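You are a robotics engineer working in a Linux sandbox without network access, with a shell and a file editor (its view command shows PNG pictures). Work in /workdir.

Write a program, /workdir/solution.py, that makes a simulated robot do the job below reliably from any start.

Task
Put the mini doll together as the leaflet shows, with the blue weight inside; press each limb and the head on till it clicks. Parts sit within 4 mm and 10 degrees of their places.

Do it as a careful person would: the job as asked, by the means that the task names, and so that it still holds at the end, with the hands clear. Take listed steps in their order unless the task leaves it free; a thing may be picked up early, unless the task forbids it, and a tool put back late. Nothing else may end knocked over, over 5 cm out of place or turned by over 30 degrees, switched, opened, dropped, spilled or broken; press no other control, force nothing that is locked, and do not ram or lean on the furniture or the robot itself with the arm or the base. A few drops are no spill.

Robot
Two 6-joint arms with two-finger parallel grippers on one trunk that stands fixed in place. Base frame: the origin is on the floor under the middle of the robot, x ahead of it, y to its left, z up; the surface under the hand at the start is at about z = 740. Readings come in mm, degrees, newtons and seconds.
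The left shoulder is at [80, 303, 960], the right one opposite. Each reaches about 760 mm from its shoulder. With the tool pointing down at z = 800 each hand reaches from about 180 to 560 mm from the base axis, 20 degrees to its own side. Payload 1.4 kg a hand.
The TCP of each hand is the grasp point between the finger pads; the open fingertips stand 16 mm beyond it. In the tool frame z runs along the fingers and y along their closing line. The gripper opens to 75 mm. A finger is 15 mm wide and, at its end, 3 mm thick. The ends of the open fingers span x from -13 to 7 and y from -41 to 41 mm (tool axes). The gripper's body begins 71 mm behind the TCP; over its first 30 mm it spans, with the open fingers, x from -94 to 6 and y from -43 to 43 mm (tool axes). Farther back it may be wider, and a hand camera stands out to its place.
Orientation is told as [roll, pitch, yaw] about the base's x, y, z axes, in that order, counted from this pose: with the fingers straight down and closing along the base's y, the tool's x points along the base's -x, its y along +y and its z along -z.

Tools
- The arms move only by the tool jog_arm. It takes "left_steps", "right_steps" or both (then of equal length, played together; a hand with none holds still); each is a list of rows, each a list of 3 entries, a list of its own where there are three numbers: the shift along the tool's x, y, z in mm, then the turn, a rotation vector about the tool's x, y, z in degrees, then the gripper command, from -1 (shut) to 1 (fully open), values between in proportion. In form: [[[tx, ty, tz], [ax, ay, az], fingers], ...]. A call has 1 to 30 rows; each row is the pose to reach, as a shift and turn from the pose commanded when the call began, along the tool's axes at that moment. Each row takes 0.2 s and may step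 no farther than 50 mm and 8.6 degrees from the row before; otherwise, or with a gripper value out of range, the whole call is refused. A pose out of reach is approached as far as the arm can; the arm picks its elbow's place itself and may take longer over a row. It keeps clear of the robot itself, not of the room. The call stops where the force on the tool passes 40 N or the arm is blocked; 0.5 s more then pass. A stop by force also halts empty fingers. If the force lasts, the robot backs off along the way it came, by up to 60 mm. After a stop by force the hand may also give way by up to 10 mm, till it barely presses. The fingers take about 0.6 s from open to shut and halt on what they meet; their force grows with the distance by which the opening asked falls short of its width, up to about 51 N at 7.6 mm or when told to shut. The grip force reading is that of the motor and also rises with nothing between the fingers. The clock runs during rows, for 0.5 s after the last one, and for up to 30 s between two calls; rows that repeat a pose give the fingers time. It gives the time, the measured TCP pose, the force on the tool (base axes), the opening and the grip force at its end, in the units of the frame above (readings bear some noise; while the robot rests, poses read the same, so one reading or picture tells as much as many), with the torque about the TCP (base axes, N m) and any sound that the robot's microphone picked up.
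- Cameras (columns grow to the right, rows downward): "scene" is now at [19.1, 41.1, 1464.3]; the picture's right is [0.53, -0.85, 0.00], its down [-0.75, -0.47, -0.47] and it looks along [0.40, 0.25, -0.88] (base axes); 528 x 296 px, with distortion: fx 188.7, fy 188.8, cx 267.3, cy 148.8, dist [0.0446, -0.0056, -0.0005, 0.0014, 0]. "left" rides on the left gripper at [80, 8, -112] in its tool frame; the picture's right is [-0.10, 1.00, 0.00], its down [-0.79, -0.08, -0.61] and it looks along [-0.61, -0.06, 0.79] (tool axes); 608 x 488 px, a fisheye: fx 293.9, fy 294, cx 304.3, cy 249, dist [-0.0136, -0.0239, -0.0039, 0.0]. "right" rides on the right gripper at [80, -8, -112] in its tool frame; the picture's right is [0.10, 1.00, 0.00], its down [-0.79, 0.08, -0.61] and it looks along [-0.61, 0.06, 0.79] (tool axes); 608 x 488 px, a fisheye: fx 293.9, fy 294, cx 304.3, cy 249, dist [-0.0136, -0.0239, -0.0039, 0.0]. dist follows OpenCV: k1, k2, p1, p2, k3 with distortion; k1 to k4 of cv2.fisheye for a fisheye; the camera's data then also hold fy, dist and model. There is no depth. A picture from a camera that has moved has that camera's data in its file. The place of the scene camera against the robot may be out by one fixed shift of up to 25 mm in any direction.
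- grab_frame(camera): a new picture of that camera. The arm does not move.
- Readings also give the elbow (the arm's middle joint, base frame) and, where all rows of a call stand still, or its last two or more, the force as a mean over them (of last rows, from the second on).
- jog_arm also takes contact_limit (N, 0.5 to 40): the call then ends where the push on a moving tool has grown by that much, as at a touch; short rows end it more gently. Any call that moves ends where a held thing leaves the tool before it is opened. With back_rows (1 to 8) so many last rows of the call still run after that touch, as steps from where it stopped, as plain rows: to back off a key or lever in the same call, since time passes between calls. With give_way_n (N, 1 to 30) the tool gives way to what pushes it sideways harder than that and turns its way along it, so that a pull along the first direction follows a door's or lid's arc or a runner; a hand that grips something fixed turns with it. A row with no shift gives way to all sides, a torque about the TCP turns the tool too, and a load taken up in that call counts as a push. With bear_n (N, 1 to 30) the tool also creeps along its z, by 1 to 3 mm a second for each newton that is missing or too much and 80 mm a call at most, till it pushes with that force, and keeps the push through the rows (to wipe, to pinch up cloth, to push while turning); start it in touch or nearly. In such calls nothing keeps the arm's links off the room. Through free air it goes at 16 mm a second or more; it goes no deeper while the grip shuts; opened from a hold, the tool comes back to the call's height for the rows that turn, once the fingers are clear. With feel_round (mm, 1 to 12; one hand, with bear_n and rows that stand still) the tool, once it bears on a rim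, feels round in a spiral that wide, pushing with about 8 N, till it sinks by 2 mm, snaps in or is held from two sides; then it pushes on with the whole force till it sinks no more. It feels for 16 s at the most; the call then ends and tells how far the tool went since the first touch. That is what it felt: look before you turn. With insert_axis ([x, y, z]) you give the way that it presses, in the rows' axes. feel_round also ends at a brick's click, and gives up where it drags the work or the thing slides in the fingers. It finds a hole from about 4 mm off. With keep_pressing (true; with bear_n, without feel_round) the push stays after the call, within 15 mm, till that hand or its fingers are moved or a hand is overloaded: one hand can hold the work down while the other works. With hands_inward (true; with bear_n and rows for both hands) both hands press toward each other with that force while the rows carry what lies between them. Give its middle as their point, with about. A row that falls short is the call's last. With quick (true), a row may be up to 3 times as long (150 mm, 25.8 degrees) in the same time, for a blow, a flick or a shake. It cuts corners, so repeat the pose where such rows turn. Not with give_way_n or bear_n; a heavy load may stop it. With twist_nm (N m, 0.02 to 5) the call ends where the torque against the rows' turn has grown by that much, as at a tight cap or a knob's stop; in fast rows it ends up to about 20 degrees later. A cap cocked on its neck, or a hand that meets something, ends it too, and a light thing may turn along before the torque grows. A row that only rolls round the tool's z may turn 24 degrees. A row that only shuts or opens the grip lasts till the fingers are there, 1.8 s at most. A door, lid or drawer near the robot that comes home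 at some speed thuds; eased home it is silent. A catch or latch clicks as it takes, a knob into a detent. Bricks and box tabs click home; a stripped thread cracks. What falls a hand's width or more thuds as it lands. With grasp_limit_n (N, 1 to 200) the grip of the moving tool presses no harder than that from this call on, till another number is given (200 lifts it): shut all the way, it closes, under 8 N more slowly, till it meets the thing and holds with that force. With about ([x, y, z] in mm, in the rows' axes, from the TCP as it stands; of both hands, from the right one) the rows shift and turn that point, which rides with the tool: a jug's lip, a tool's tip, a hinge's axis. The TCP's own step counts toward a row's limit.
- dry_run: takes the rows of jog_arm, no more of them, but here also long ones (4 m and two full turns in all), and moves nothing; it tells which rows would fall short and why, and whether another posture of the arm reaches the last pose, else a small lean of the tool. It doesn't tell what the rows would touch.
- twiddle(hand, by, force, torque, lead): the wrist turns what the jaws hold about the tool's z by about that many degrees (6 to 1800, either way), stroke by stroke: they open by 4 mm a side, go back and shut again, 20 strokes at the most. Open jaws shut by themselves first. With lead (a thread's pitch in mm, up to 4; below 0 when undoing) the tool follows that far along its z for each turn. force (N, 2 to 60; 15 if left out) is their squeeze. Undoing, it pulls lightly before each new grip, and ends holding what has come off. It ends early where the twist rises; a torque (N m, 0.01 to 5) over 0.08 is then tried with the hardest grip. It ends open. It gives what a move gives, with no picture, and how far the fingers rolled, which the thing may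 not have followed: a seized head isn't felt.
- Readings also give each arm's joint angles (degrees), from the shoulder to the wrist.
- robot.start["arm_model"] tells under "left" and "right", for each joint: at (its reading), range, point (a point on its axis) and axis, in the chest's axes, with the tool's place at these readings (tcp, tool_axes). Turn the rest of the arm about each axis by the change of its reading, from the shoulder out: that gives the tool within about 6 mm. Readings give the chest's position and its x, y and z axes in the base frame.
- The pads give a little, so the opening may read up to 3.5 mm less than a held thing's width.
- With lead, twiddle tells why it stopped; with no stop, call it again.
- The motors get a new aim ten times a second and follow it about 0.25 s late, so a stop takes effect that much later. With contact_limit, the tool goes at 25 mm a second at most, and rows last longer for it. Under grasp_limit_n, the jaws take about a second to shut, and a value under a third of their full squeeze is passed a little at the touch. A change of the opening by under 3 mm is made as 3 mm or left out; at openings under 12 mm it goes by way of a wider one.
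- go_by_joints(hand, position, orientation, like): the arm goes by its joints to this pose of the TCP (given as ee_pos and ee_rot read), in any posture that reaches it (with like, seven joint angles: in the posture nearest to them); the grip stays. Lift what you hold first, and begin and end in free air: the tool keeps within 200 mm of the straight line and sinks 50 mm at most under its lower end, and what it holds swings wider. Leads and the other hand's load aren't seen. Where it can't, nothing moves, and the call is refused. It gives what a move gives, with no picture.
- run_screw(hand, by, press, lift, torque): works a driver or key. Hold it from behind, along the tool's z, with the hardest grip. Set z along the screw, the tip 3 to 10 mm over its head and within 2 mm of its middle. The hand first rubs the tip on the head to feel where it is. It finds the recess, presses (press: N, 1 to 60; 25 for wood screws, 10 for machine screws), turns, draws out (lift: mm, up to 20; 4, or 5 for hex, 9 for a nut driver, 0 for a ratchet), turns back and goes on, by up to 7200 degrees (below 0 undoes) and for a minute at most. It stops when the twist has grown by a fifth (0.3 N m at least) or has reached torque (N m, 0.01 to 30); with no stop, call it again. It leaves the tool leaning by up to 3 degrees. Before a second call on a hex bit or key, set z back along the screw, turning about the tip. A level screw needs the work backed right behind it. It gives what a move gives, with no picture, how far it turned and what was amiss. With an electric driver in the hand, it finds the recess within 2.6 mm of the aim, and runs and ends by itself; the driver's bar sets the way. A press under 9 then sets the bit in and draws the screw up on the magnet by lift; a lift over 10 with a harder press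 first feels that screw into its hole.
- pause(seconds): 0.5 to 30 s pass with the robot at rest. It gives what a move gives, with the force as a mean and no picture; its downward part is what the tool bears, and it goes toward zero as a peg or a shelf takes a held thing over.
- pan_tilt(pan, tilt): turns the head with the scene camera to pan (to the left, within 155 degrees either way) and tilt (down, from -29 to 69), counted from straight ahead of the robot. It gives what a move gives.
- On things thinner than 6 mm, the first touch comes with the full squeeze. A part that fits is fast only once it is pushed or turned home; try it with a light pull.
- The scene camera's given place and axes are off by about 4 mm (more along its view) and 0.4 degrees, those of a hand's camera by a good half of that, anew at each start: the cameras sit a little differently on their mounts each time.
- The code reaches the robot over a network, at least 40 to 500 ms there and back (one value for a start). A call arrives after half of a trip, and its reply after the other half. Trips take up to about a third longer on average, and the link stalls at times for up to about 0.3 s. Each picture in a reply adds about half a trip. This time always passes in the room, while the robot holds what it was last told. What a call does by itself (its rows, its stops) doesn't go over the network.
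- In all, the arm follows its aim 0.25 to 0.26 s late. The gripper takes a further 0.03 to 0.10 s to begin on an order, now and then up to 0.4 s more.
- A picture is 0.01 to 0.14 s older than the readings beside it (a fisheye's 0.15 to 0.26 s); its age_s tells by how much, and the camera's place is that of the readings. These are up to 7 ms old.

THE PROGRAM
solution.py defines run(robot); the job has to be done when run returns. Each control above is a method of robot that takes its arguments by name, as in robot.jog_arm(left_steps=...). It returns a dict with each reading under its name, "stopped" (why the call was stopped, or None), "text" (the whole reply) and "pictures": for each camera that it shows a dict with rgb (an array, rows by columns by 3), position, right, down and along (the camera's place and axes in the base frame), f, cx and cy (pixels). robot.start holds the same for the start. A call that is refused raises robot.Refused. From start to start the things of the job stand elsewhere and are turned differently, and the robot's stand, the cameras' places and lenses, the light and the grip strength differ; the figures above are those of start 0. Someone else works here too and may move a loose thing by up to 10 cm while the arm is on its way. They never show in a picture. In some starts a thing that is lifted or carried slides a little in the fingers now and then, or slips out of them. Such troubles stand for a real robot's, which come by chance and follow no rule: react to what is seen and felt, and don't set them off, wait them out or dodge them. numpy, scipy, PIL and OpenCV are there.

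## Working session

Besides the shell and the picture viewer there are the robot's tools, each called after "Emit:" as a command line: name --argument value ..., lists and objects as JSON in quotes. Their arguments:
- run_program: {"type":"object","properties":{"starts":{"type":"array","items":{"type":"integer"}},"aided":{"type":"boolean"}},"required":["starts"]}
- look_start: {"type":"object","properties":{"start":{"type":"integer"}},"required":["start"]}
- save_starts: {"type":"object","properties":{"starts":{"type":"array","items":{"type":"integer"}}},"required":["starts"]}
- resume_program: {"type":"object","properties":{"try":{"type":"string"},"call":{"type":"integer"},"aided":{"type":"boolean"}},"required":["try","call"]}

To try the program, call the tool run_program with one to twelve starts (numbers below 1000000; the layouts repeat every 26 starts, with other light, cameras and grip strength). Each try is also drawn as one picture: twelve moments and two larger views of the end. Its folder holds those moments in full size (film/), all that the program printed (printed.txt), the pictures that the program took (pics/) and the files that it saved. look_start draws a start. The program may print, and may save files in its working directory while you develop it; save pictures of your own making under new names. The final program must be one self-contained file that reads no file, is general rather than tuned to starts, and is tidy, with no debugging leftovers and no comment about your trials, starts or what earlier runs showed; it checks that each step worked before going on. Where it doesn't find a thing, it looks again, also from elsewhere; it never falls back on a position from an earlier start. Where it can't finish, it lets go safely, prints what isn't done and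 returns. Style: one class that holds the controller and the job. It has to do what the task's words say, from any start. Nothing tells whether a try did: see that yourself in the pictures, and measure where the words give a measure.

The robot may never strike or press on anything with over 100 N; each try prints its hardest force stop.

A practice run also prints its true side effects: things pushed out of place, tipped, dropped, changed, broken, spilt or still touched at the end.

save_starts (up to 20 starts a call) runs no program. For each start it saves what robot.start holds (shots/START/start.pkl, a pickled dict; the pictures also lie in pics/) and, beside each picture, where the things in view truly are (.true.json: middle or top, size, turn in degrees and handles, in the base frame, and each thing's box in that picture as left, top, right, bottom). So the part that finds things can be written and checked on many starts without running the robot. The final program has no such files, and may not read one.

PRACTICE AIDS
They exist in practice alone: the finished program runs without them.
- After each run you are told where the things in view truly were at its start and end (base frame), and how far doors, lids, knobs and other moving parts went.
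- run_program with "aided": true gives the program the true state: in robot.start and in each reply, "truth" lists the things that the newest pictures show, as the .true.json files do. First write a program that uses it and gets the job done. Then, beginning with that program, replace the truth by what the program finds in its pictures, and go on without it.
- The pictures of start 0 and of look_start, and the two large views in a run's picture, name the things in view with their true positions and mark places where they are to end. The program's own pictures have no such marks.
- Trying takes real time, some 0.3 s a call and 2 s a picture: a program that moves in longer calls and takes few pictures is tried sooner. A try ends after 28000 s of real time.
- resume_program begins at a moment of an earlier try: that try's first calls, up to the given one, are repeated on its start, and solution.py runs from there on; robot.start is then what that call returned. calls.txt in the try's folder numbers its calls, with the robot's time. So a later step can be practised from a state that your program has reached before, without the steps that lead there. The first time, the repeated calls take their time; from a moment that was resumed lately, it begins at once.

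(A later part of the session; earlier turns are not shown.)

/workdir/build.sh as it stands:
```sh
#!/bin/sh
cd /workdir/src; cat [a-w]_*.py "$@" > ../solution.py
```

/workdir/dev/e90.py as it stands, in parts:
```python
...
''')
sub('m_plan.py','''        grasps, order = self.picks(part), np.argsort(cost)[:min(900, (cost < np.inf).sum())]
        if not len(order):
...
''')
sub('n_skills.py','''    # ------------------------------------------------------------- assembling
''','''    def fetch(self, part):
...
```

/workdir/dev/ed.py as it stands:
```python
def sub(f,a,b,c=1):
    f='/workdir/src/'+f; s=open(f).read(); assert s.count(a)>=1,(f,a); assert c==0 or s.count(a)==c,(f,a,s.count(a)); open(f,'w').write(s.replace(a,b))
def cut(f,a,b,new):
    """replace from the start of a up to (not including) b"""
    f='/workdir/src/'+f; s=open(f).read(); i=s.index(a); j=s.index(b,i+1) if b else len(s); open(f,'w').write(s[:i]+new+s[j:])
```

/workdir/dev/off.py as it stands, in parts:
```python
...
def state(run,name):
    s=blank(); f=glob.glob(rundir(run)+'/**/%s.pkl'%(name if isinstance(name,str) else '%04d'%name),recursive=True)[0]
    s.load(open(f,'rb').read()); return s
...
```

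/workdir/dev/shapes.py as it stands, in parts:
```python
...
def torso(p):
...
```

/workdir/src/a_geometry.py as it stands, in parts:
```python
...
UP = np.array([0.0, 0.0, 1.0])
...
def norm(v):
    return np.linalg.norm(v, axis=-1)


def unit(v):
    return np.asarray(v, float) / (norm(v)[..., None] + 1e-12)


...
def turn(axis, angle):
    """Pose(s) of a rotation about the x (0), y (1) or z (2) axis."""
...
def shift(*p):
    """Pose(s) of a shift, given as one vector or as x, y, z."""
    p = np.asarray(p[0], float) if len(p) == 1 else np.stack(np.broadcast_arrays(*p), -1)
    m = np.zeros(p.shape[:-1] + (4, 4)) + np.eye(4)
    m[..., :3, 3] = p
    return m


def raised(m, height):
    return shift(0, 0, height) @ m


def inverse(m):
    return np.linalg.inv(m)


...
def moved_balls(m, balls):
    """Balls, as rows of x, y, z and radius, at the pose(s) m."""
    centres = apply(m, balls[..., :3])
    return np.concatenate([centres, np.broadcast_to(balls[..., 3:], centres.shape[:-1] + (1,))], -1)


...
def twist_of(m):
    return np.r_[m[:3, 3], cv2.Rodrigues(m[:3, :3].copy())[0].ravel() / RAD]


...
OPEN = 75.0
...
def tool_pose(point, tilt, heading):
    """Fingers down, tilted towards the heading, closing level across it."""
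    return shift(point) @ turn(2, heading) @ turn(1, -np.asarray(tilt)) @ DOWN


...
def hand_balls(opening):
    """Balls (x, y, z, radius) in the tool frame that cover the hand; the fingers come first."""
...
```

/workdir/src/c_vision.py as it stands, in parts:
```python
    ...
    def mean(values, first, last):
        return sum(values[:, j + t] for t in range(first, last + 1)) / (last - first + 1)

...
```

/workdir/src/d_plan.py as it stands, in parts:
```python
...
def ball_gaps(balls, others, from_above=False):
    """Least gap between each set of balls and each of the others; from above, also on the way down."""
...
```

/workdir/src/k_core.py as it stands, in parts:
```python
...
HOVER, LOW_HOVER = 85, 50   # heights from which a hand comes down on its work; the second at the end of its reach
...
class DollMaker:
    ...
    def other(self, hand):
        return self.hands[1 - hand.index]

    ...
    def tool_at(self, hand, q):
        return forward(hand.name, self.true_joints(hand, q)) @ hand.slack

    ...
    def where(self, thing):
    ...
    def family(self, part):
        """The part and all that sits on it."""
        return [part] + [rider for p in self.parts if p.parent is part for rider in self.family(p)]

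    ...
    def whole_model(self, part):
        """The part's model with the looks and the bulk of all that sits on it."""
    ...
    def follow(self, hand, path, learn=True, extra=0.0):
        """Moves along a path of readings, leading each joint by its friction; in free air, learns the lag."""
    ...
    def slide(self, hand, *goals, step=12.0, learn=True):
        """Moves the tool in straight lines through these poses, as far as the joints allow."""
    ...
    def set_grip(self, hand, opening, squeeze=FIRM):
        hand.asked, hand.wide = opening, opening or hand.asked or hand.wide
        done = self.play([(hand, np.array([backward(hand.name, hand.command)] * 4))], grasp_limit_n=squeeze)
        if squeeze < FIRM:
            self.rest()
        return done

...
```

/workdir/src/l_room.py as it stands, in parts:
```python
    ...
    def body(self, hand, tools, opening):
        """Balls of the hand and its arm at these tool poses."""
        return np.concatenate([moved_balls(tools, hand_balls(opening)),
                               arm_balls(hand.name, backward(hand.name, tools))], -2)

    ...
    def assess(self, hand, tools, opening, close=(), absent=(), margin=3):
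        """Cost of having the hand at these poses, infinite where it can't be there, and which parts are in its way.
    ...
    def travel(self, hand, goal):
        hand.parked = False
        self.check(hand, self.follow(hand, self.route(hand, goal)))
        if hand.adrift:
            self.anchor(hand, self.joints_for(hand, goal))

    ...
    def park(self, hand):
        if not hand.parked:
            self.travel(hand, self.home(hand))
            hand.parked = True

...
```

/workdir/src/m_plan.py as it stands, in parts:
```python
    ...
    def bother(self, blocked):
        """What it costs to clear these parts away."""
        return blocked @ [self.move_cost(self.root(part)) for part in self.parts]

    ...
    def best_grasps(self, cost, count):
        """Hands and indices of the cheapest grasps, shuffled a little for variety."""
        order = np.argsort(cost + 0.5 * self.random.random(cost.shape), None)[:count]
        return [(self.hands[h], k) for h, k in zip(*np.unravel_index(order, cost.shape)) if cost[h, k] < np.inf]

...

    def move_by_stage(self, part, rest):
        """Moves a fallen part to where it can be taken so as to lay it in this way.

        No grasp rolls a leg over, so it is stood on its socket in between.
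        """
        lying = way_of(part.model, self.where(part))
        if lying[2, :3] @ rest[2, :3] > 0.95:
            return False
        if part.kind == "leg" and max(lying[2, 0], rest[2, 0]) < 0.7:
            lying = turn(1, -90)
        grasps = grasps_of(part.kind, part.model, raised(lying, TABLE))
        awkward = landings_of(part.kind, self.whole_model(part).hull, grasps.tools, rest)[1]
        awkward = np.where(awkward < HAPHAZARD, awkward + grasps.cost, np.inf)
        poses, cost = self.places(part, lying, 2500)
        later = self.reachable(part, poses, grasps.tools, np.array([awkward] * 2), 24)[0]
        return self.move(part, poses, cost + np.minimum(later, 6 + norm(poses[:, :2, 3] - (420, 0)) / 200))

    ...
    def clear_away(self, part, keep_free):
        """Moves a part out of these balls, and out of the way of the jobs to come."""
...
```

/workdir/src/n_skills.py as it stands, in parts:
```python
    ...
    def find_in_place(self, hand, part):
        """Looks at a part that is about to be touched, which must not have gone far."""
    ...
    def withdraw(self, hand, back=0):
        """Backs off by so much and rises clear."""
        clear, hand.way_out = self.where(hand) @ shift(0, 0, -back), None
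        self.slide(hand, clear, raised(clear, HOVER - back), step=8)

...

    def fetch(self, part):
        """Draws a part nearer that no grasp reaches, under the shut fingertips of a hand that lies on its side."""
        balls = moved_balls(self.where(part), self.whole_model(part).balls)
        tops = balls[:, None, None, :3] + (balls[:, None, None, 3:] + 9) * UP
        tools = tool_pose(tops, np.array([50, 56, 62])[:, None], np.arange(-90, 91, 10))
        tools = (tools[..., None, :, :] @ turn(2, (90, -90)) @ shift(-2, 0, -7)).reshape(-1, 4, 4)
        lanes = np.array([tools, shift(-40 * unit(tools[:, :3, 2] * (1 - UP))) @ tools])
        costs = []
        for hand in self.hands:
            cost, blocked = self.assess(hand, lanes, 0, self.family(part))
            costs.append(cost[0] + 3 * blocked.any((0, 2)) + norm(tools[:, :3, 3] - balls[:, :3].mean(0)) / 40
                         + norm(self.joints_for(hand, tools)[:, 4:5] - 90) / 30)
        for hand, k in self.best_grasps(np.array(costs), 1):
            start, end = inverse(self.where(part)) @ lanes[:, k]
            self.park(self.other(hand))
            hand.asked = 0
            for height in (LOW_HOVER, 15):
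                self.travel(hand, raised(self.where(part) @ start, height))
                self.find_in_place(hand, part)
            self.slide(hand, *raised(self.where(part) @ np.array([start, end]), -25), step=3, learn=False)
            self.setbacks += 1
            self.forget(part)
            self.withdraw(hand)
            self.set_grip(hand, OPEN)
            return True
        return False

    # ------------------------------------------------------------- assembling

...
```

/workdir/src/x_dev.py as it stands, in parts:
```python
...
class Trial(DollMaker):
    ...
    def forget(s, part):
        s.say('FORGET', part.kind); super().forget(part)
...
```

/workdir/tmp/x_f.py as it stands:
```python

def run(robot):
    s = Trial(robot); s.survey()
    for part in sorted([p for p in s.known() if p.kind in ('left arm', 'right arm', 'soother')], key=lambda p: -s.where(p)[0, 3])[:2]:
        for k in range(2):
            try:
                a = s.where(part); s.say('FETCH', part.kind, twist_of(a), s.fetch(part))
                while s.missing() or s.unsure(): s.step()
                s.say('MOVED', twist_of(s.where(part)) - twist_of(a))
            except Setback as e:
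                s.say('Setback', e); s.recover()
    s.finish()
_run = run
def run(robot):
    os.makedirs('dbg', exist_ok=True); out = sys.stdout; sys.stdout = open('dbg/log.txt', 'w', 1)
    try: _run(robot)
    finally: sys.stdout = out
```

```bash
cd /workdir/dev; export OMP_NUM_THREADS=1 OPENBLAS_NUM_THREADS=1; sed -n '/^#3[6-9]/,/^#60/p' ../runs/061_start14/dbg/log.txt | cut -c1-150; python - <<'E'
from off import *
a=np.loadtxt('/workdir/runs/061_start14/dbg/follow.txt')
for n0,n1,st,i in ((38,47,43,5),(80,89,85,7)):
  f=[int(f[-8:-4]) for f in sorted(glob.glob('/workdir/runs/061_start14/dbg/0*.pkl')) if n0<=int(f[-8:-4])<=n1][-1]; s=state('061_start14',f); print(twist_of(s.where(s.parts[i])))
  for r in a:
    if n0<=r[0]<=n1:
        h=s.hands[int(r[1])]; T=s.tool_at(h,r[28:34]); print(int(r[0]),h.name,'goal',s.tool_at(h,r[16:22])[:3,3].round(1),'got',T[:3,3].round(1),T[:3,2],r[28:34].round(),ball_gaps(s.body(h,T,0),moved_balls(s.where(s.torso),s.torso.model.balls)).min().round())
E
```

```text
#38 look right True head:0.94/39/1 weigh:0.98/34/0 leg:1.06/160/2 lefta:0.93/271/2 sooth:1.00/122/1
#42 look right True weigh:0.96/43/0 leg:1.03/122/0 lefta:0.93/236/2 sooth:1.00/148/0
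#44 FORGET left arm
#47 FETCH left arm [725.23 -31.11 752.27   5.63   0.77 -96.26] True
#50 FOUND left arm [720. -31. 752.   5.  -0. -96.] merit 0.94
#50 look right True torso:0.90/478/0 leg:0.98/227/1 lefta:0.97/175/0 sooth:0.96/68/0
#55 look left True torso:0.86/472/2 weigh:0.96/213/5 lefta:0.90/257/0 sooth:0.91/43/0
#60 look right True weigh:0.97/188/0 lefta:0.94/252/0 right:0.88/181/0
[726.64 -30.72 752.2    5.8    0.34 -96.69]
41 right goal [714.6 -57.9 789. ] got [713.8 -58.6 791.6] [ 0.72  0.25 -0.64] [ 26.  72.  53.   2.  93. -88.] 82.0
44 right goal [676.1 -70.8 748.4] got [686.9 -68.3 766.7] [ 0.77  0.26 -0.59] [ 27.  68.  72. -17.  95. -88.] 37.0
46 right goal [686.9 -68.3 851.8] got [687.7 -69.  850.9] [ 0.77  0.26 -0.58] [ 27.  57.  73.  -7.  95. -88.] 89.0
[ 670.41 -147.16  740.07    0.01   -0.01    0.59]
81 right goal [ 663.9 -148.1  818.6] got [ 662.7 -147.9  811.3] [ 0.86  0.15 -0.48] [ 11.  53.  98. -37.  89.  88.] -1.0
84 right goal [ 664.7 -150.3  782.9] got [ 671.7 -148.   803. ] [ 0.89  0.15 -0.43] [ 11.  57.  97. -42.  89.  88.] -8.0
87 right goal [ 624.9 -157.7  741.2] got [ 661.3 -153.   828.3] [ 0.96  0.17 -0.24] [ 10.  57. 104. -61.  89.  88.] -9.0
88 right goal [ 661.4 -153.   913.4] got [ 661.  -153.7  911.5] [ 0.95  0.17 -0.25] [ 10.  43. 107. -49.  89.  88.] 52.0
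```

```bash
cd /workdir/dev; python - <<'E'
from ed import *
cut('n_skills.py','    def fetch(self, part):','    # ------------------------------------------------------------- assembling','''    def drag(self, hand, part, lane):
        """Lays the shut fingertips over a part and draws it along, from the first of two poses to the second."""
        lane = inverse(self.where(part)) @ lane
        self.park(self.other(hand))
        hand.asked = 0
        for height in (LOW_HOVER, 15):
            self.travel(hand, raised(self.where(part) @ lane[0], height))
            self.find_in_place(hand, part)
        self.slide(hand, *raised(self.where(part) @ lane, -28), step=3, learn=False)
        self.forget(part)
        self.withdraw(hand)
        self.set_grip(hand, OPEN)

''')
sub('m_plan.py','''    def move_by_stage(self, part, rest):
''','''    def fetch(self, part):
        """Draws a part nearer that no grasp reaches; a hand that lies on its side reaches farther."""
        balls = moved_balls(self.where(part), self.whole_model(part).balls)
        tops = balls[:, None, None, :3] + (balls[:, None, None, 3:] + 12) * UP
        tools = tool_pose(tops, np.array([50, 56, 62])[:, None], np.arange(-90, 91, 10))
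        tools = (tools[..., None, :, :] @ turn(2, (90, -90)) @ shift(-2, 0, 0)).reshape(-1, 4, 4)
        lanes = np.array([tools, shift(-45 * unit(tools[:, :3, 2] * (1 - UP))) @ tools])
        rated = [self.assess(hand, raised(lanes, -3), 0, absent=self.family(part)) for hand in self.hands]
        cost, blocked = np.array([c.sum(0) for c, _ in rated]), np.array([b.any(0) for _, b in rated])
        cost += 2 * self.bother(blocked) + norm(tools[:, :3, 3] - balls[:, :3].mean(0)) / 40 - tools[:, 2, 2]
        cost[:, ball_gaps(moved_balls(tools, hand_balls(0)), balls).min(1) < 0] = np.inf
        for hand, k in self.best_grasps(cost, 1):
            self.setbacks += 1
            if blocked[hand.index, k].any():
                self.clear_away(self.parts[blocked[hand.index, k].argmax()], self.body(hand, lanes[:, k], 0).reshape(-1, 4))
            else:
                self.drag(hand, part, lanes[:, k])
        return (cost < np.inf).any()

    def move_by_stage(self, part, rest):
''')
E
cd ..; sed -i "s/for k in range(2):/for k in range(3):/; s/a = s.where(part);/s.depth = s.setbacks = 0; a = s.where(part);/" tmp/x_f.py; ./build.sh x_dev.py ../tmp/x_f.py
```

```text
(no output)
```

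Emit:
run_program --starts '[14,147]'

```text
start 14: the program ran to its end; ended at 324 s after 130 calls; force stops 0; side effects: none; picture: runs/062_start14/film.png
truly, at the start (base frame, mm): mini doll torso middle [545.0, -193.0, 788.0], turned 166.0 degrees; body weight middle [744.0, 110.0, 781.0], turned -93.0 degrees; mini doll leg middle [498.0, 246.0, 758.0], turned 13.0 degrees; mini doll leg middle [524.0, 6.0, 758.0], turned -5.0 degrees; mini doll arm middle [625.0, 155.0, 750.0], turned 153.0 degrees; mini doll arm middle [703.0, -38.0, 750.0], turned 174.0 degrees; mini doll head middle [503.0, 100.0, 774.0], turned 76.0 degrees; magnetic soother middle [672.0, -137.0, 748.0], turned -150.0 degrees
truly, at the end (base frame, mm): mini doll torso middle [545.0, -193.0, 788.0], turned 166.0 degrees; body weight middle [744.0, 110.0, 781.0], turned -93.0 degrees; mini doll leg middle [498.0, 246.0, 758.0], turned 13.0 degrees; mini doll leg middle [524.0, 6.0, 758.0], turned -5.0 degrees; mini doll arm middle [625.0, 155.0, 750.0], turned 153.0 degrees; mini doll arm middle [625.0, 4.0, 750.0], turned 178.0 degrees; mini doll head middle [503.0, 100.0, 774.0], turned 76.0 degrees; pink baby t-shirt middle [633.0, -500.0, 742.0], its own corners (two of the hem, then the upper outer ends) [[466.0, -653.0, 742.0], [438.0, -385.0, 745.0], [699.0, -283.0, 743.0], [743.0, -699.0, 743.0]], the middle of its top edge [793.0, -483.0, 742.0], 100% lying open

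start 147: the program ran to its end; ended at 1161 s after 484 calls; force stops 0; side effects: none; picture: runs/062_start147/film.png
truly, at the start (base frame, mm): mini doll torso middle [558.0, 302.0, 788.0], turned 166.0 degrees; body weight middle [714.0, 120.0, 781.0], turned -61.0 degrees; mini doll leg middle [459.0, 165.0, 758.0], turned 11.0 degrees; mini doll leg middle [548.0, -65.0, 758.0], turned 6.0 degrees; mini doll arm middle [536.0, 87.0, 750.0], turned -175.0 degrees; mini doll arm middle [682.0, -130.0, 750.0], turned 170.0 degrees; mini doll head middle [563.0, -190.0, 774.0], turned -154.0 degrees; magnetic soother middle [698.0, 48.0, 748.0], turned -76.0 degrees; pink baby t-shirt middle [633.0, -550.0, 742.0], its own corners (two of the hem, then the upper outer ends) [[466.0, -703.0, 742.0], [438.0, -435.0, 745.0], [699.0, -333.0, 743.0], [743.0, -749.0, 743.0]], the middle of its top edge [793.0, -533.0, 742.0], 100% lying open
truly, at the end (base frame, mm): mini doll torso middle [558.0, 302.0, 788.0], turned 166.0 degrees; body weight middle [714.0, 120.0, 781.0], turned -61.0 degrees; mini doll leg middle [459.0, 165.0, 758.0], turned 11.0 degrees; mini doll leg middle [548.0, -65.0, 758.0], turned 6.0 degrees; mini doll arm middle [536.0, 87.0, 750.0], turned -175.0 degrees; mini doll arm middle [658.0, -153.0, 758.0], turned 169.0 degrees; mini doll head middle [536.0, -207.0, 774.0], turned -152.0 degrees; magnetic soother middle [631.0, 78.0, 748.0], turned -78.0 degrees
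```

```bash
cd /workdir; for d in runs/062*; do echo $d; grep -E "FETCH|MOVED|Setback|STOP|jog_arm|RECOV|PICK" $d/dbg/log.txt | cut -c1-170; done
```

```text
runs/062_start14
#46 FETCH left arm [724.24 -26.65 752.45   5.34   0.45 -96.25] True
#60 MOVED [-39.58 -10.14  -0.4   -0.31  -1.4    1.36]
#72 FETCH left arm [684.66 -36.8  752.05   5.03  -0.95 -94.89] True
#87 MOVED [-18.83  23.74  -0.06   0.39  -0.92  -0.92]
#101 FETCH left arm [665.83 -13.05 751.99   5.42  -1.87 -95.81] True
#113 MOVED [-21.06  31.04   0.23   0.46   2.66   3.69]
#120 Setback the soother is not where it was
#120 RECOVER [('drag', 2087), ('find_in_place', 1997)]
#124 Setback the soother is lost
#124 RECOVER []
#127 Setback the soother is lost
#127 RECOVER []
runs/062_start147
#52 FETCH left arm [ 706.03 -110.52  752.35    5.52    0.24  -98.97] True
#66 MOVED [-10.27   1.3    0.01   0.06  -3.11 -18.68]
#77 FETCH left arm [ 695.76 -109.22  752.35    5.58   -2.86 -117.65] True
#208 Setback not found: left arm
#208 RECOVER []
#210 Setback the left arm is lost
#210 RECOVER []
#222 FETCH soother [698.22  48.08 739.74   0.    -0.01   0.21] True
#336 Setback not found: left arm
#336 RECOVER []
#349 FETCH soother [663.45  64.17 739.93   0.02   0.    44.87] True
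#471 Setback not found: left arm
#471 RECOVER []
#477 Setback the soother has moved
#477 RECOVER [('drag', 2087), ('find_in_place', 2000)]
```

```bash
cd /workdir/dev; export OMP_NUM_THREADS=1 OPENBLAS_NUM_THREADS=1; sed -n '/^#66 MOVED/,/^#100/p' ../runs/062_start147/dbg/log.txt | cut -c1-150; sed -n '/^#113 MOVED/,/^#124/p' ../runs/062_start14/dbg/log.txt | cut -c1-150; cat show.py | head -20
```

```text
#66 MOVED [-10.27   1.3    0.01   0.06  -3.11 -18.68]
#70 look right True weigh:0.98/171/0 lefta:0.93/274/0 sooth:0.93/46/0
#73 look right True weigh:0.98/177/0 lefta:0.93/300/1 sooth:0.92/44/0
#75 FORGET left arm
#77 FETCH left arm [ 695.76 -109.22  752.35    5.58   -2.86 -117.65] True
#80 look right True head:0.98/212/0 weigh:0.98/123/1 leg:1.00/124/0 sooth:0.91/51/0
#85 look right True head:0.96/174/0 leg:0.98/314/1
#88 look right True head:0.98/173/0 leg:0.98/313/1
#92 look right True head:0.97/260/0 weigh:0.99/128/0 leg:1.00/145/0 sooth:0.90/53/0
#95 look right True head:0.97/188/0 leg:0.99/177/0 sooth:0.96/44/0
#99 look right True 
#103 look right True 
#105 look right True 
#109 look left True weigh:0.98/149/0 leg:1.00/147/3 leg:0.96/208/0 right:0.89/186/0 sooth:0.91/54/0
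#115 look right True head:0.99/216/0
#119 look right True head:0.97/224/1 weigh:0.99/112/0 leg:1.03/55/0 sooth:0.94/37/0
#123 look left True torso:0.83/104/0 leg:0.98/294/1 leg:0.93/193/0 right:0.93/214/0
#126 look left True torso:0.90/610/0 leg:0.98/319/1 !leg:0.95/17/0 right:0.88/181/0 sooth:0.94/33/0
#128 look left True torso:0.91/573/0 head:0.85/114/2 !weigh:0.98/19/0 leg:0.98/309/0 leg:0.97/36/0 right:0.92/200/0
#131 look left True torso:0.87/453/2 head:0.99/110/2 weigh:0.95/167/0 !leg:1.02/23/0 right:0.95/213/0 sooth:0.95/67/0
#133 look left True weigh:0.93/247/3 sooth:0.86/64/0
#136 look left True torso:0.88/455/1 head:1.01/109/0 weigh:0.94/173/0 leg:1.04/34/0 right:1.00/207/0 sooth:0.96/70/0
#142 look right True torso:0.89/250/0 weigh:0.98/141/0 leg:0.96/181/0 right:0.94/196/3 sooth:0.90/54/0
#145 look right True torso:0.94/340/1 head:0.98/186/2 weigh:0.95/109/0 leg:1.02/53/2 leg:0.97/205/1 right:0.95/191/0 sooth:0.92/56/0
#147 look right True torso:0.85/240/0 head:0.98/174/0 weigh:0.97/21/0 leg:0.98/157/1 leg:0.98/137/1 right:0.92/33/0 sooth:0.92/30/0
#150 look right True head:0.98/137/3 leg:0.98/105/0 leg:0.99/135/1
#153 look right True 
#156 look right True torso:0.91/334/2 head:0.97/206/0 weigh:0.98/164/0 leg:0.98/245/1 right:0.85/47/0 sooth:0.94/67/0
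#158 look right True torso:0.78/224/0 weigh:0.98/175/0 leg:0.86/182/0 right:0.88/208/3 sooth:0.93/48/0
#160 look right True torso:0.76/207/2 weigh:0.97/212/3 sooth:0.88/64/0
#165 look right True head:0.96/313/1
#168 look right True head:0.98/327/0 leg:0.98/263/5
#171 look right True head:0.96/318/4
#174 look right True 
#177 look right True torso:0.87/231/2 leg:0.98/204/4 right:0.93/153/0
#181 look right True head:0.98/181/2
#185 look left True 
#187 look left True torso:0.95/429/1 head:0.99/64/0 weigh:0.93/148/1 leg:1.02/164/0 right:0.91/122/0 sooth:0.94/55/0
#194 look right True 
#198 look right True 
#203 look left True torso:0.88/381/1 leg:0.98/182/0 leg:0.94/126/0 right:0.91/133/0
#208 look right True 
#208 Setback not found: left arm
#208 RECOVER []
#210 Setback the left arm is lost
#210 RECOVER []
#216 look left True weigh:0.76/278/1 right:0.96/165/0 sooth:0.88/101/0
#218 look left True weigh:0.74/307/0 right:0.84/152/0 sooth:0.84/119/0
#220 FORGET soother
#222 FETCH soother [698.22  48.08 739.74   0.    -0.01   0.21] True
#229 FOUND soother [664.  64. 740.   0.   0.   0.] merit 0.87
#229 look right True head:0.95/236/0 weigh:0.99/129/0 leg:0.98/116/0 sooth:0.98/48/0
#232 look right True head:0.96/244/1 weigh:0.98/133/1 leg:0.99/150/4 sooth:0.98/51/0
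#235 look right True weigh:0.98/137/0 leg:0.73/97/0 leg:0.97/299/2 right:0.89/165/0 sooth:0.96/33/0
#238 look right True head:0.97/246/0 weigh:0.99/133/0 leg:1.00/154/0 sooth:0.96/55/0
#241 look right True torso:0.88/240/0 weigh:0.98/174/0 right:0.90/245/4 sooth:0.98/59/0
#245 look right True head:0.99/108/0 leg:0.99/239/0
#249 look right True head:0.97/239/0 weigh:0.99/126/0 leg:0.99/216/0 right:0.92/124/0 sooth:0.98/51/0
#255 look left True torso:0.92/334/0 head:0.84/95/0 weigh:0.94/114/0 leg:0.99/124/0 leg:0.99/57/0 right:0.92/168/0 sooth:0.99/53/0
#258 FOUND soother [657.  68. 751. 117.  28.  56.] merit 0.94
#258 look left True head:1.00/142/0 weigh:0.94/99/0 leg:0.98/223/2 leg:0.99/129/0 right:0.95/193/0 sooth:0.99/30/0
#264 look right True head:0.99/216/0
#268 FOUND soother [664.  64. 740.  -0.   0.  45.] merit 0.88
#268 look right True head:0.97/236/0 weigh:0.99/126/0 leg:1.00/139/0 sooth:1.00/45/0
#271 look right True head:1.03/55/0 leg:0.99/180/0 right:0.90/177/0 sooth:0.97/49/0
#276 look left True torso:0.91/360/0 head:0.98/48/0 leg:0.99/180/1 leg:1.03/55/0 right:0.97/145/0 sooth:0.98/35/0
#279 look left True 
#281 look left True torso:0.93/443/0 weigh:0.97/131/0 leg:0.97/166/0 sooth:0.95/41/0
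#286 look right True head:0.95/135/2 leg:0.99/158/0
#290 look left True head:1.01/177/0 leg:0.97/271/2 leg:1.02/133/0 right:0.88/262/0 sooth:0.99/77/0
#293 look left True head:1.01/183/0 leg:0.98/277/1 leg:1.02/137/0 right:0.89/268/1 sooth:0.97/78/0
#295 look left True head:1.02/181/0 leg:0.98/279/0 leg:1.02/138/0 right:0.89/269/0 sooth:0.97/78/0
#301 look right True 
#303 look right True torso:0.93/289/0 head:0.97/197/0 weigh:0.97/124/0 leg:0.98/244/1 right:0.94/157/1 sooth:0.99/65/0
#306 look right True torso:0.91/210/6 weigh:0.97/180/0 sooth:0.97/58/0
#308 look right True head:1.09/26/0 weigh:0.98/113/0 leg:0.98/252/2 right:0.89/220/0 sooth:0.98/65/0
#311 look right True head:0.97/309/3
#313 look right True head:0.97/307/1 leg:0.92/148/0 leg:1.00/141/0 right:0.93/153/0
#316 look right True head:0.96/324/0 leg:0.98/255/0 sooth:0.98/39/0
#318 look right True head:1.01/52/2
#323 look left True torso:0.90/146/2 weigh:0.97/26/0 leg:0.97/175/0 right:0.94/107/0 sooth:0.97/28/0
#328 look right True head:0.98/182/2
#331 look right True 
#334 look right True 
#336 look right True head:0.99/128/2 sooth:0.98/16/0
#336 Setback not found: left arm
#336 RECOVER []
#343 look left True weigh:0.93/84/0 sooth:0.94/103/0
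#345 look left True sooth:0.96/85/0
#347 FORGET soother
#349 FETCH soother [663.45  64.17 739.93   0.02   0.    44.87] True
#354 look right True head:0.97/236/0 leg:0.98/214/0
#358 look right True head:0.96/249/0 weigh:0.99/132/0 leg:1.02/143/0
#361 FOUND soother [631.  78. 740.  -0.   0.  45.] merit 0.91
#361 look right True weigh:0.98/137/0 leg:0.75/97/0 leg:0.97/278/0 right:0.89/164/0 sooth:0.97/33/0
#363 look right True weigh:0.99/124/0 leg:0.90/143/0 leg:0.98/237/0 right:0.92/156/0 sooth:0.98/33/0
#366 look right True head:1.08/34/0 weigh:0.98/148/0 leg:0.98/234/3 right:0.89/215/0 sooth:0.99/61/0
#368 look right True torso:0.83/216/0 weigh:0.98/152/1 sooth:0.96/45/0
#371 look right True torso:0.95/245/0 head:0.97/231/0 weigh:0.98/112/0 leg:0.99/211/0 right:0.91/131/0 sooth:0.98/48/0
#377 look left True weigh:0.97/157/0 leg:0.91/158/0 right:0.93/121/0 sooth:0.97/59/0
#380 FOUND soother [623.  79. 751. 105.  69.  66.] merit 0.91
#380 look left True torso:0.95/147/1 weigh:0.97/138/0 leg:0.99/216/0 right:0.92/195/0 sooth:0.99/32/0
#384 look right True head:0.99/216/0
#388 FOUND soother [631.  78. 740.  -0.  -0.  78.] merit 0.87
#388 look right True head:0.98/221/0 weigh:0.98/112/0 leg:1.01/52/0 sooth:0.98/37/0
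#395 look left True head:1.01/145/0 leg:0.98/308/2 leg:0.95/178/0 right:0.94/238/1 sooth:0.97/69/0
#398 look left True torso:0.85/267/0 weigh:0.99/168/0 leg:0.98/320/1 right:0.89/249/0 sooth:0.98/60/0
#401 look left True torso:0.90/392/1 leg:0.98/316/0 leg:1.12/27/0 right:0.92/197/0 sooth:0.95/51/0
#403 look left True head:0.98/142/1 leg:0.99/153/4
#405 look left True head:0.98/151/0 weigh:0.96/46/0 leg:0.99/175/0 leg:1.00/138/1 right:0.96/147/0 sooth:0.94/40/0
#408 look left True 
#411 look left True torso:0.94/450/1 weigh:0.98/131/1 leg:0.98/172/0 sooth:0.96/49/0
#416 look right True head:0.99/104/1 leg:0.99/151/0
#422 look left True head:1.01/136/0 weigh:0.94/109/0 leg:0.98/269/3 leg:0.84/53/0 right:0.90/258/0 sooth:0.98/86/0
#424 look left True head:0.96/151/1 leg:0.97/236/10 leg:1.00/86/1 right:0.92/253/2 sooth:0.99/87/0
#427 look left True head:1.01/128/0 weigh:0.93/109/0 leg:0.97/270/9 leg:0.84/48/0 right:0.89/261/2 sooth:0.98/88/0
#433 look right True head:0.97/137/2
#436 look right True head:0.97/115/0
#442 look left True head:1.01/182/0 leg:0.97/283/2 leg:0.99/129/0 right:0.89/273/1 sooth:0.98/79/0
#444 look left True head:0.97/165/0 leg:0.96/222/1 right:0.91/257/0 sooth:0.98/58/0
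#446 look left True head:1.00/170/0 leg:0.98/317/1 leg:0.97/198/0 right:0.90/266/0 sooth:0.98/73/0
#449 look left True torso:0.91/466/13 weigh:0.90/53/0 leg:0.96/193/0 right:0.91/137/0
#454 look right True head:0.99/105/2
#457 look right True torso:0.93/194/0 head:0.97/257/0 leg:0.98/307/2 right:0.99/164/1 sooth:0.98/68/0
#461 look right True head:0.97/236/0 weigh:0.98/163/0 leg:0.98/243/0 right:0.88/251/0 sooth:0.98/53/0
#465 look right True head:1.08/93/0 leg:0.98/301/0
#467 look right True 
#469 look right True 
#471 FOUND soother [622.  69. 751.  87.  99.  77.] merit 0.86
#471 look right True head:0.99/129/2
#471 Setback not found: left arm
#471 RECOVER []
#477 FOUND soother [630.  79. 740.  -0.  -0. 106.] merit 0.90
#477 look right True torso:0.91/41/0 weigh:0.97/223/1 right:1.05/108/1 sooth:0.95/100/0
#477 Setback the soother has moved
#477 RECOVER [('drag', 2087), ('find_in_place', 2000)]
#113 MOVED [-21.06  31.04   0.23   0.46   2.66   3.69]
#119 look left False torso:0.86/1005/3 right:1.01/73/0
#120 look left False torso:0.86/1005/1 right:1.03/74/1
#120 FORGET soother
#120 Setback the soother is not where it was
#120 RECOVER [('drag', 2087), ('find_in_place', 1997)]
#124 Setback the soother is lost
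import sys,glob,cv2,numpy as np
run=sorted(glob.glob('/workdir/runs/%s*'%sys.argv[1]))[0];ims=[];z=None
for a in sys.argv[2:]:
    if a.startswith('z'): z=[int(x) for x in a[1:].split(',')];continue
    f=sorted(glob.glob(run+'/**/%04d_*.jpg'%int(a),recursive=True))
    if not f: print('no',a);continue
    im=cv2.imread(f[0])
    im=im[z[1]*2-z[2]*2:z[1]*2+z[2]*2,z[0]*2-z[2]*2:z[0]*2+z[2]*2] if z else im[:,120:1096]
    im=cv2.resize(im,(600,600),interpolation=cv2.INTER_AREA);cv2.putText(im,f[0].split('/')[-1][:-4],(5,20),0,.7,(0,255,255),2);ims.append(im)
n=2 if len(ims) in(2,4) else min(3,len(ims))
while len(ims)%n: ims.append(ims[0]*0)
cv2.imwrite('/workdir/tmp/a.png',np.vstack([np.hstack(ims[i:i+n]) for i in range(0,len(ims),n)]))
```

```bash
cd /workdir/dev; python show.py 062_start147 73 80 85 95 119 258
```

```text
(no output)
```

View /workdir/tmp/a.png

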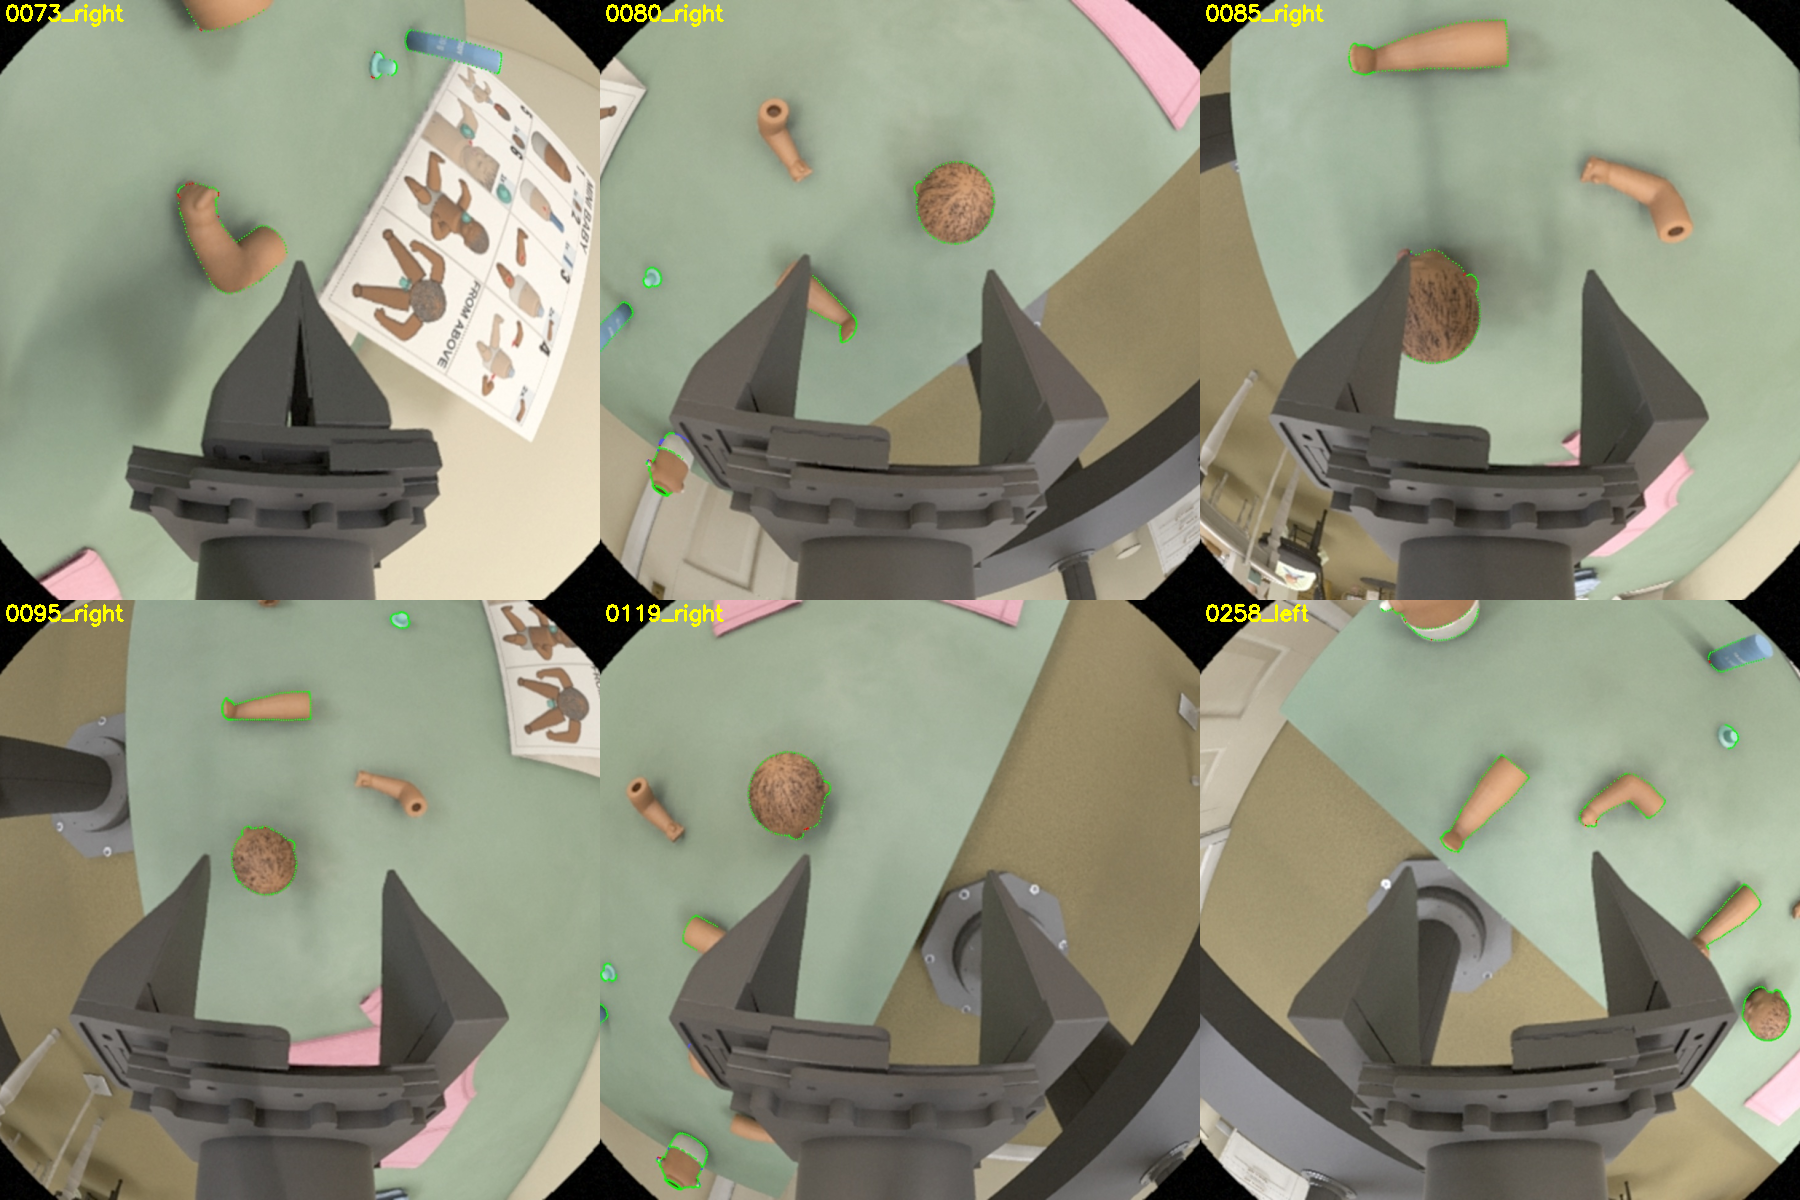

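```bash
cd /workdir; ls; ls src dev; wc -l src/*.py; cat build.sh
```

```text
__pycache__
build.sh
dbg
dev
old
pics
resume.sh
runs
shots
solution.py
src
start0
tmp
dev:
ba.py
ba2.py
base.py
e1.py
e2.py
e3.py
e4.py
e5.py
e6.py
e70.py
e71.py
e72.py
e73.py
e74.py
e75.py
e76.py
e77.py
e78.py
e79.py
e80.py
e81.py
e82.py
e83.py
e84.py
e85.py
e86.py
e87.py
e88.py
e89.py
e90.py
ed.py
eng.py
fake.py
fall.py
fl.py
lost.py
meas.py
mem.py
merge.py
off.py
ov.py
p.sh
q.sh
raw.py
refine.py
reg.py
rooms.py
sf2.py
shapefit.py
shapes.py
show.py
sv.py
t1.py
t10.py
t11.py
t12.py
t13.py
t14.py
t15.py
t16.py
t17.py
t18.py
t19.py
t2.py
t20.py
t21.py
t22.py
t23.py
t24.py
t25.py
t26.py
t27.py
t3.py
t4.py
t40.py
t41.py
t42.py
t43.py
t44.py
t45.py
t46.py
t47.py
t5.py
t50.py
t51.py
t52.py
t53.py
t54.py
t55.py
t56.py
t6.py
t60.py
t61.py
t62.py
t63.py
t64.py
t7.py
t70.py
t8.py
t9.py
tries.py
v1.py
v2.py
v3.py
vis.py
w1.py
w10.py
w11.py
w12.py
w2.py
w3.py
w4.py
w5.py
w6.py
w7.py
w8.py
w9.py
why.py

src:
a_geometry.py
b_models.py
c_vision.py
d_plan.py
e12.py
e9.py
k_core.py
l_room.py
m_plan.py
n_skills.py
o_run.py
x_dev.py
x_e.py
x_s.py
z_blob.py
   220 src/a_geometry.py
   210 src/b_models.py
   303 src/c_vision.py
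   190 src/d_plan.py
    37 src/e12.py
    74 src/e9.py
   521 src/k_core.py
   226 src/l_room.py
   315 src/m_plan.py
   293 src/n_skills.py
    94 src/o_run.py
   123 src/x_dev.py
    16 src/x_e.py
    16 src/x_s.py
     3 src/z_blob.py
  2641 total
#!/bin/sh
cd /workdir/src; cat [a-w]_*.py "$@" > ../solution.py
```

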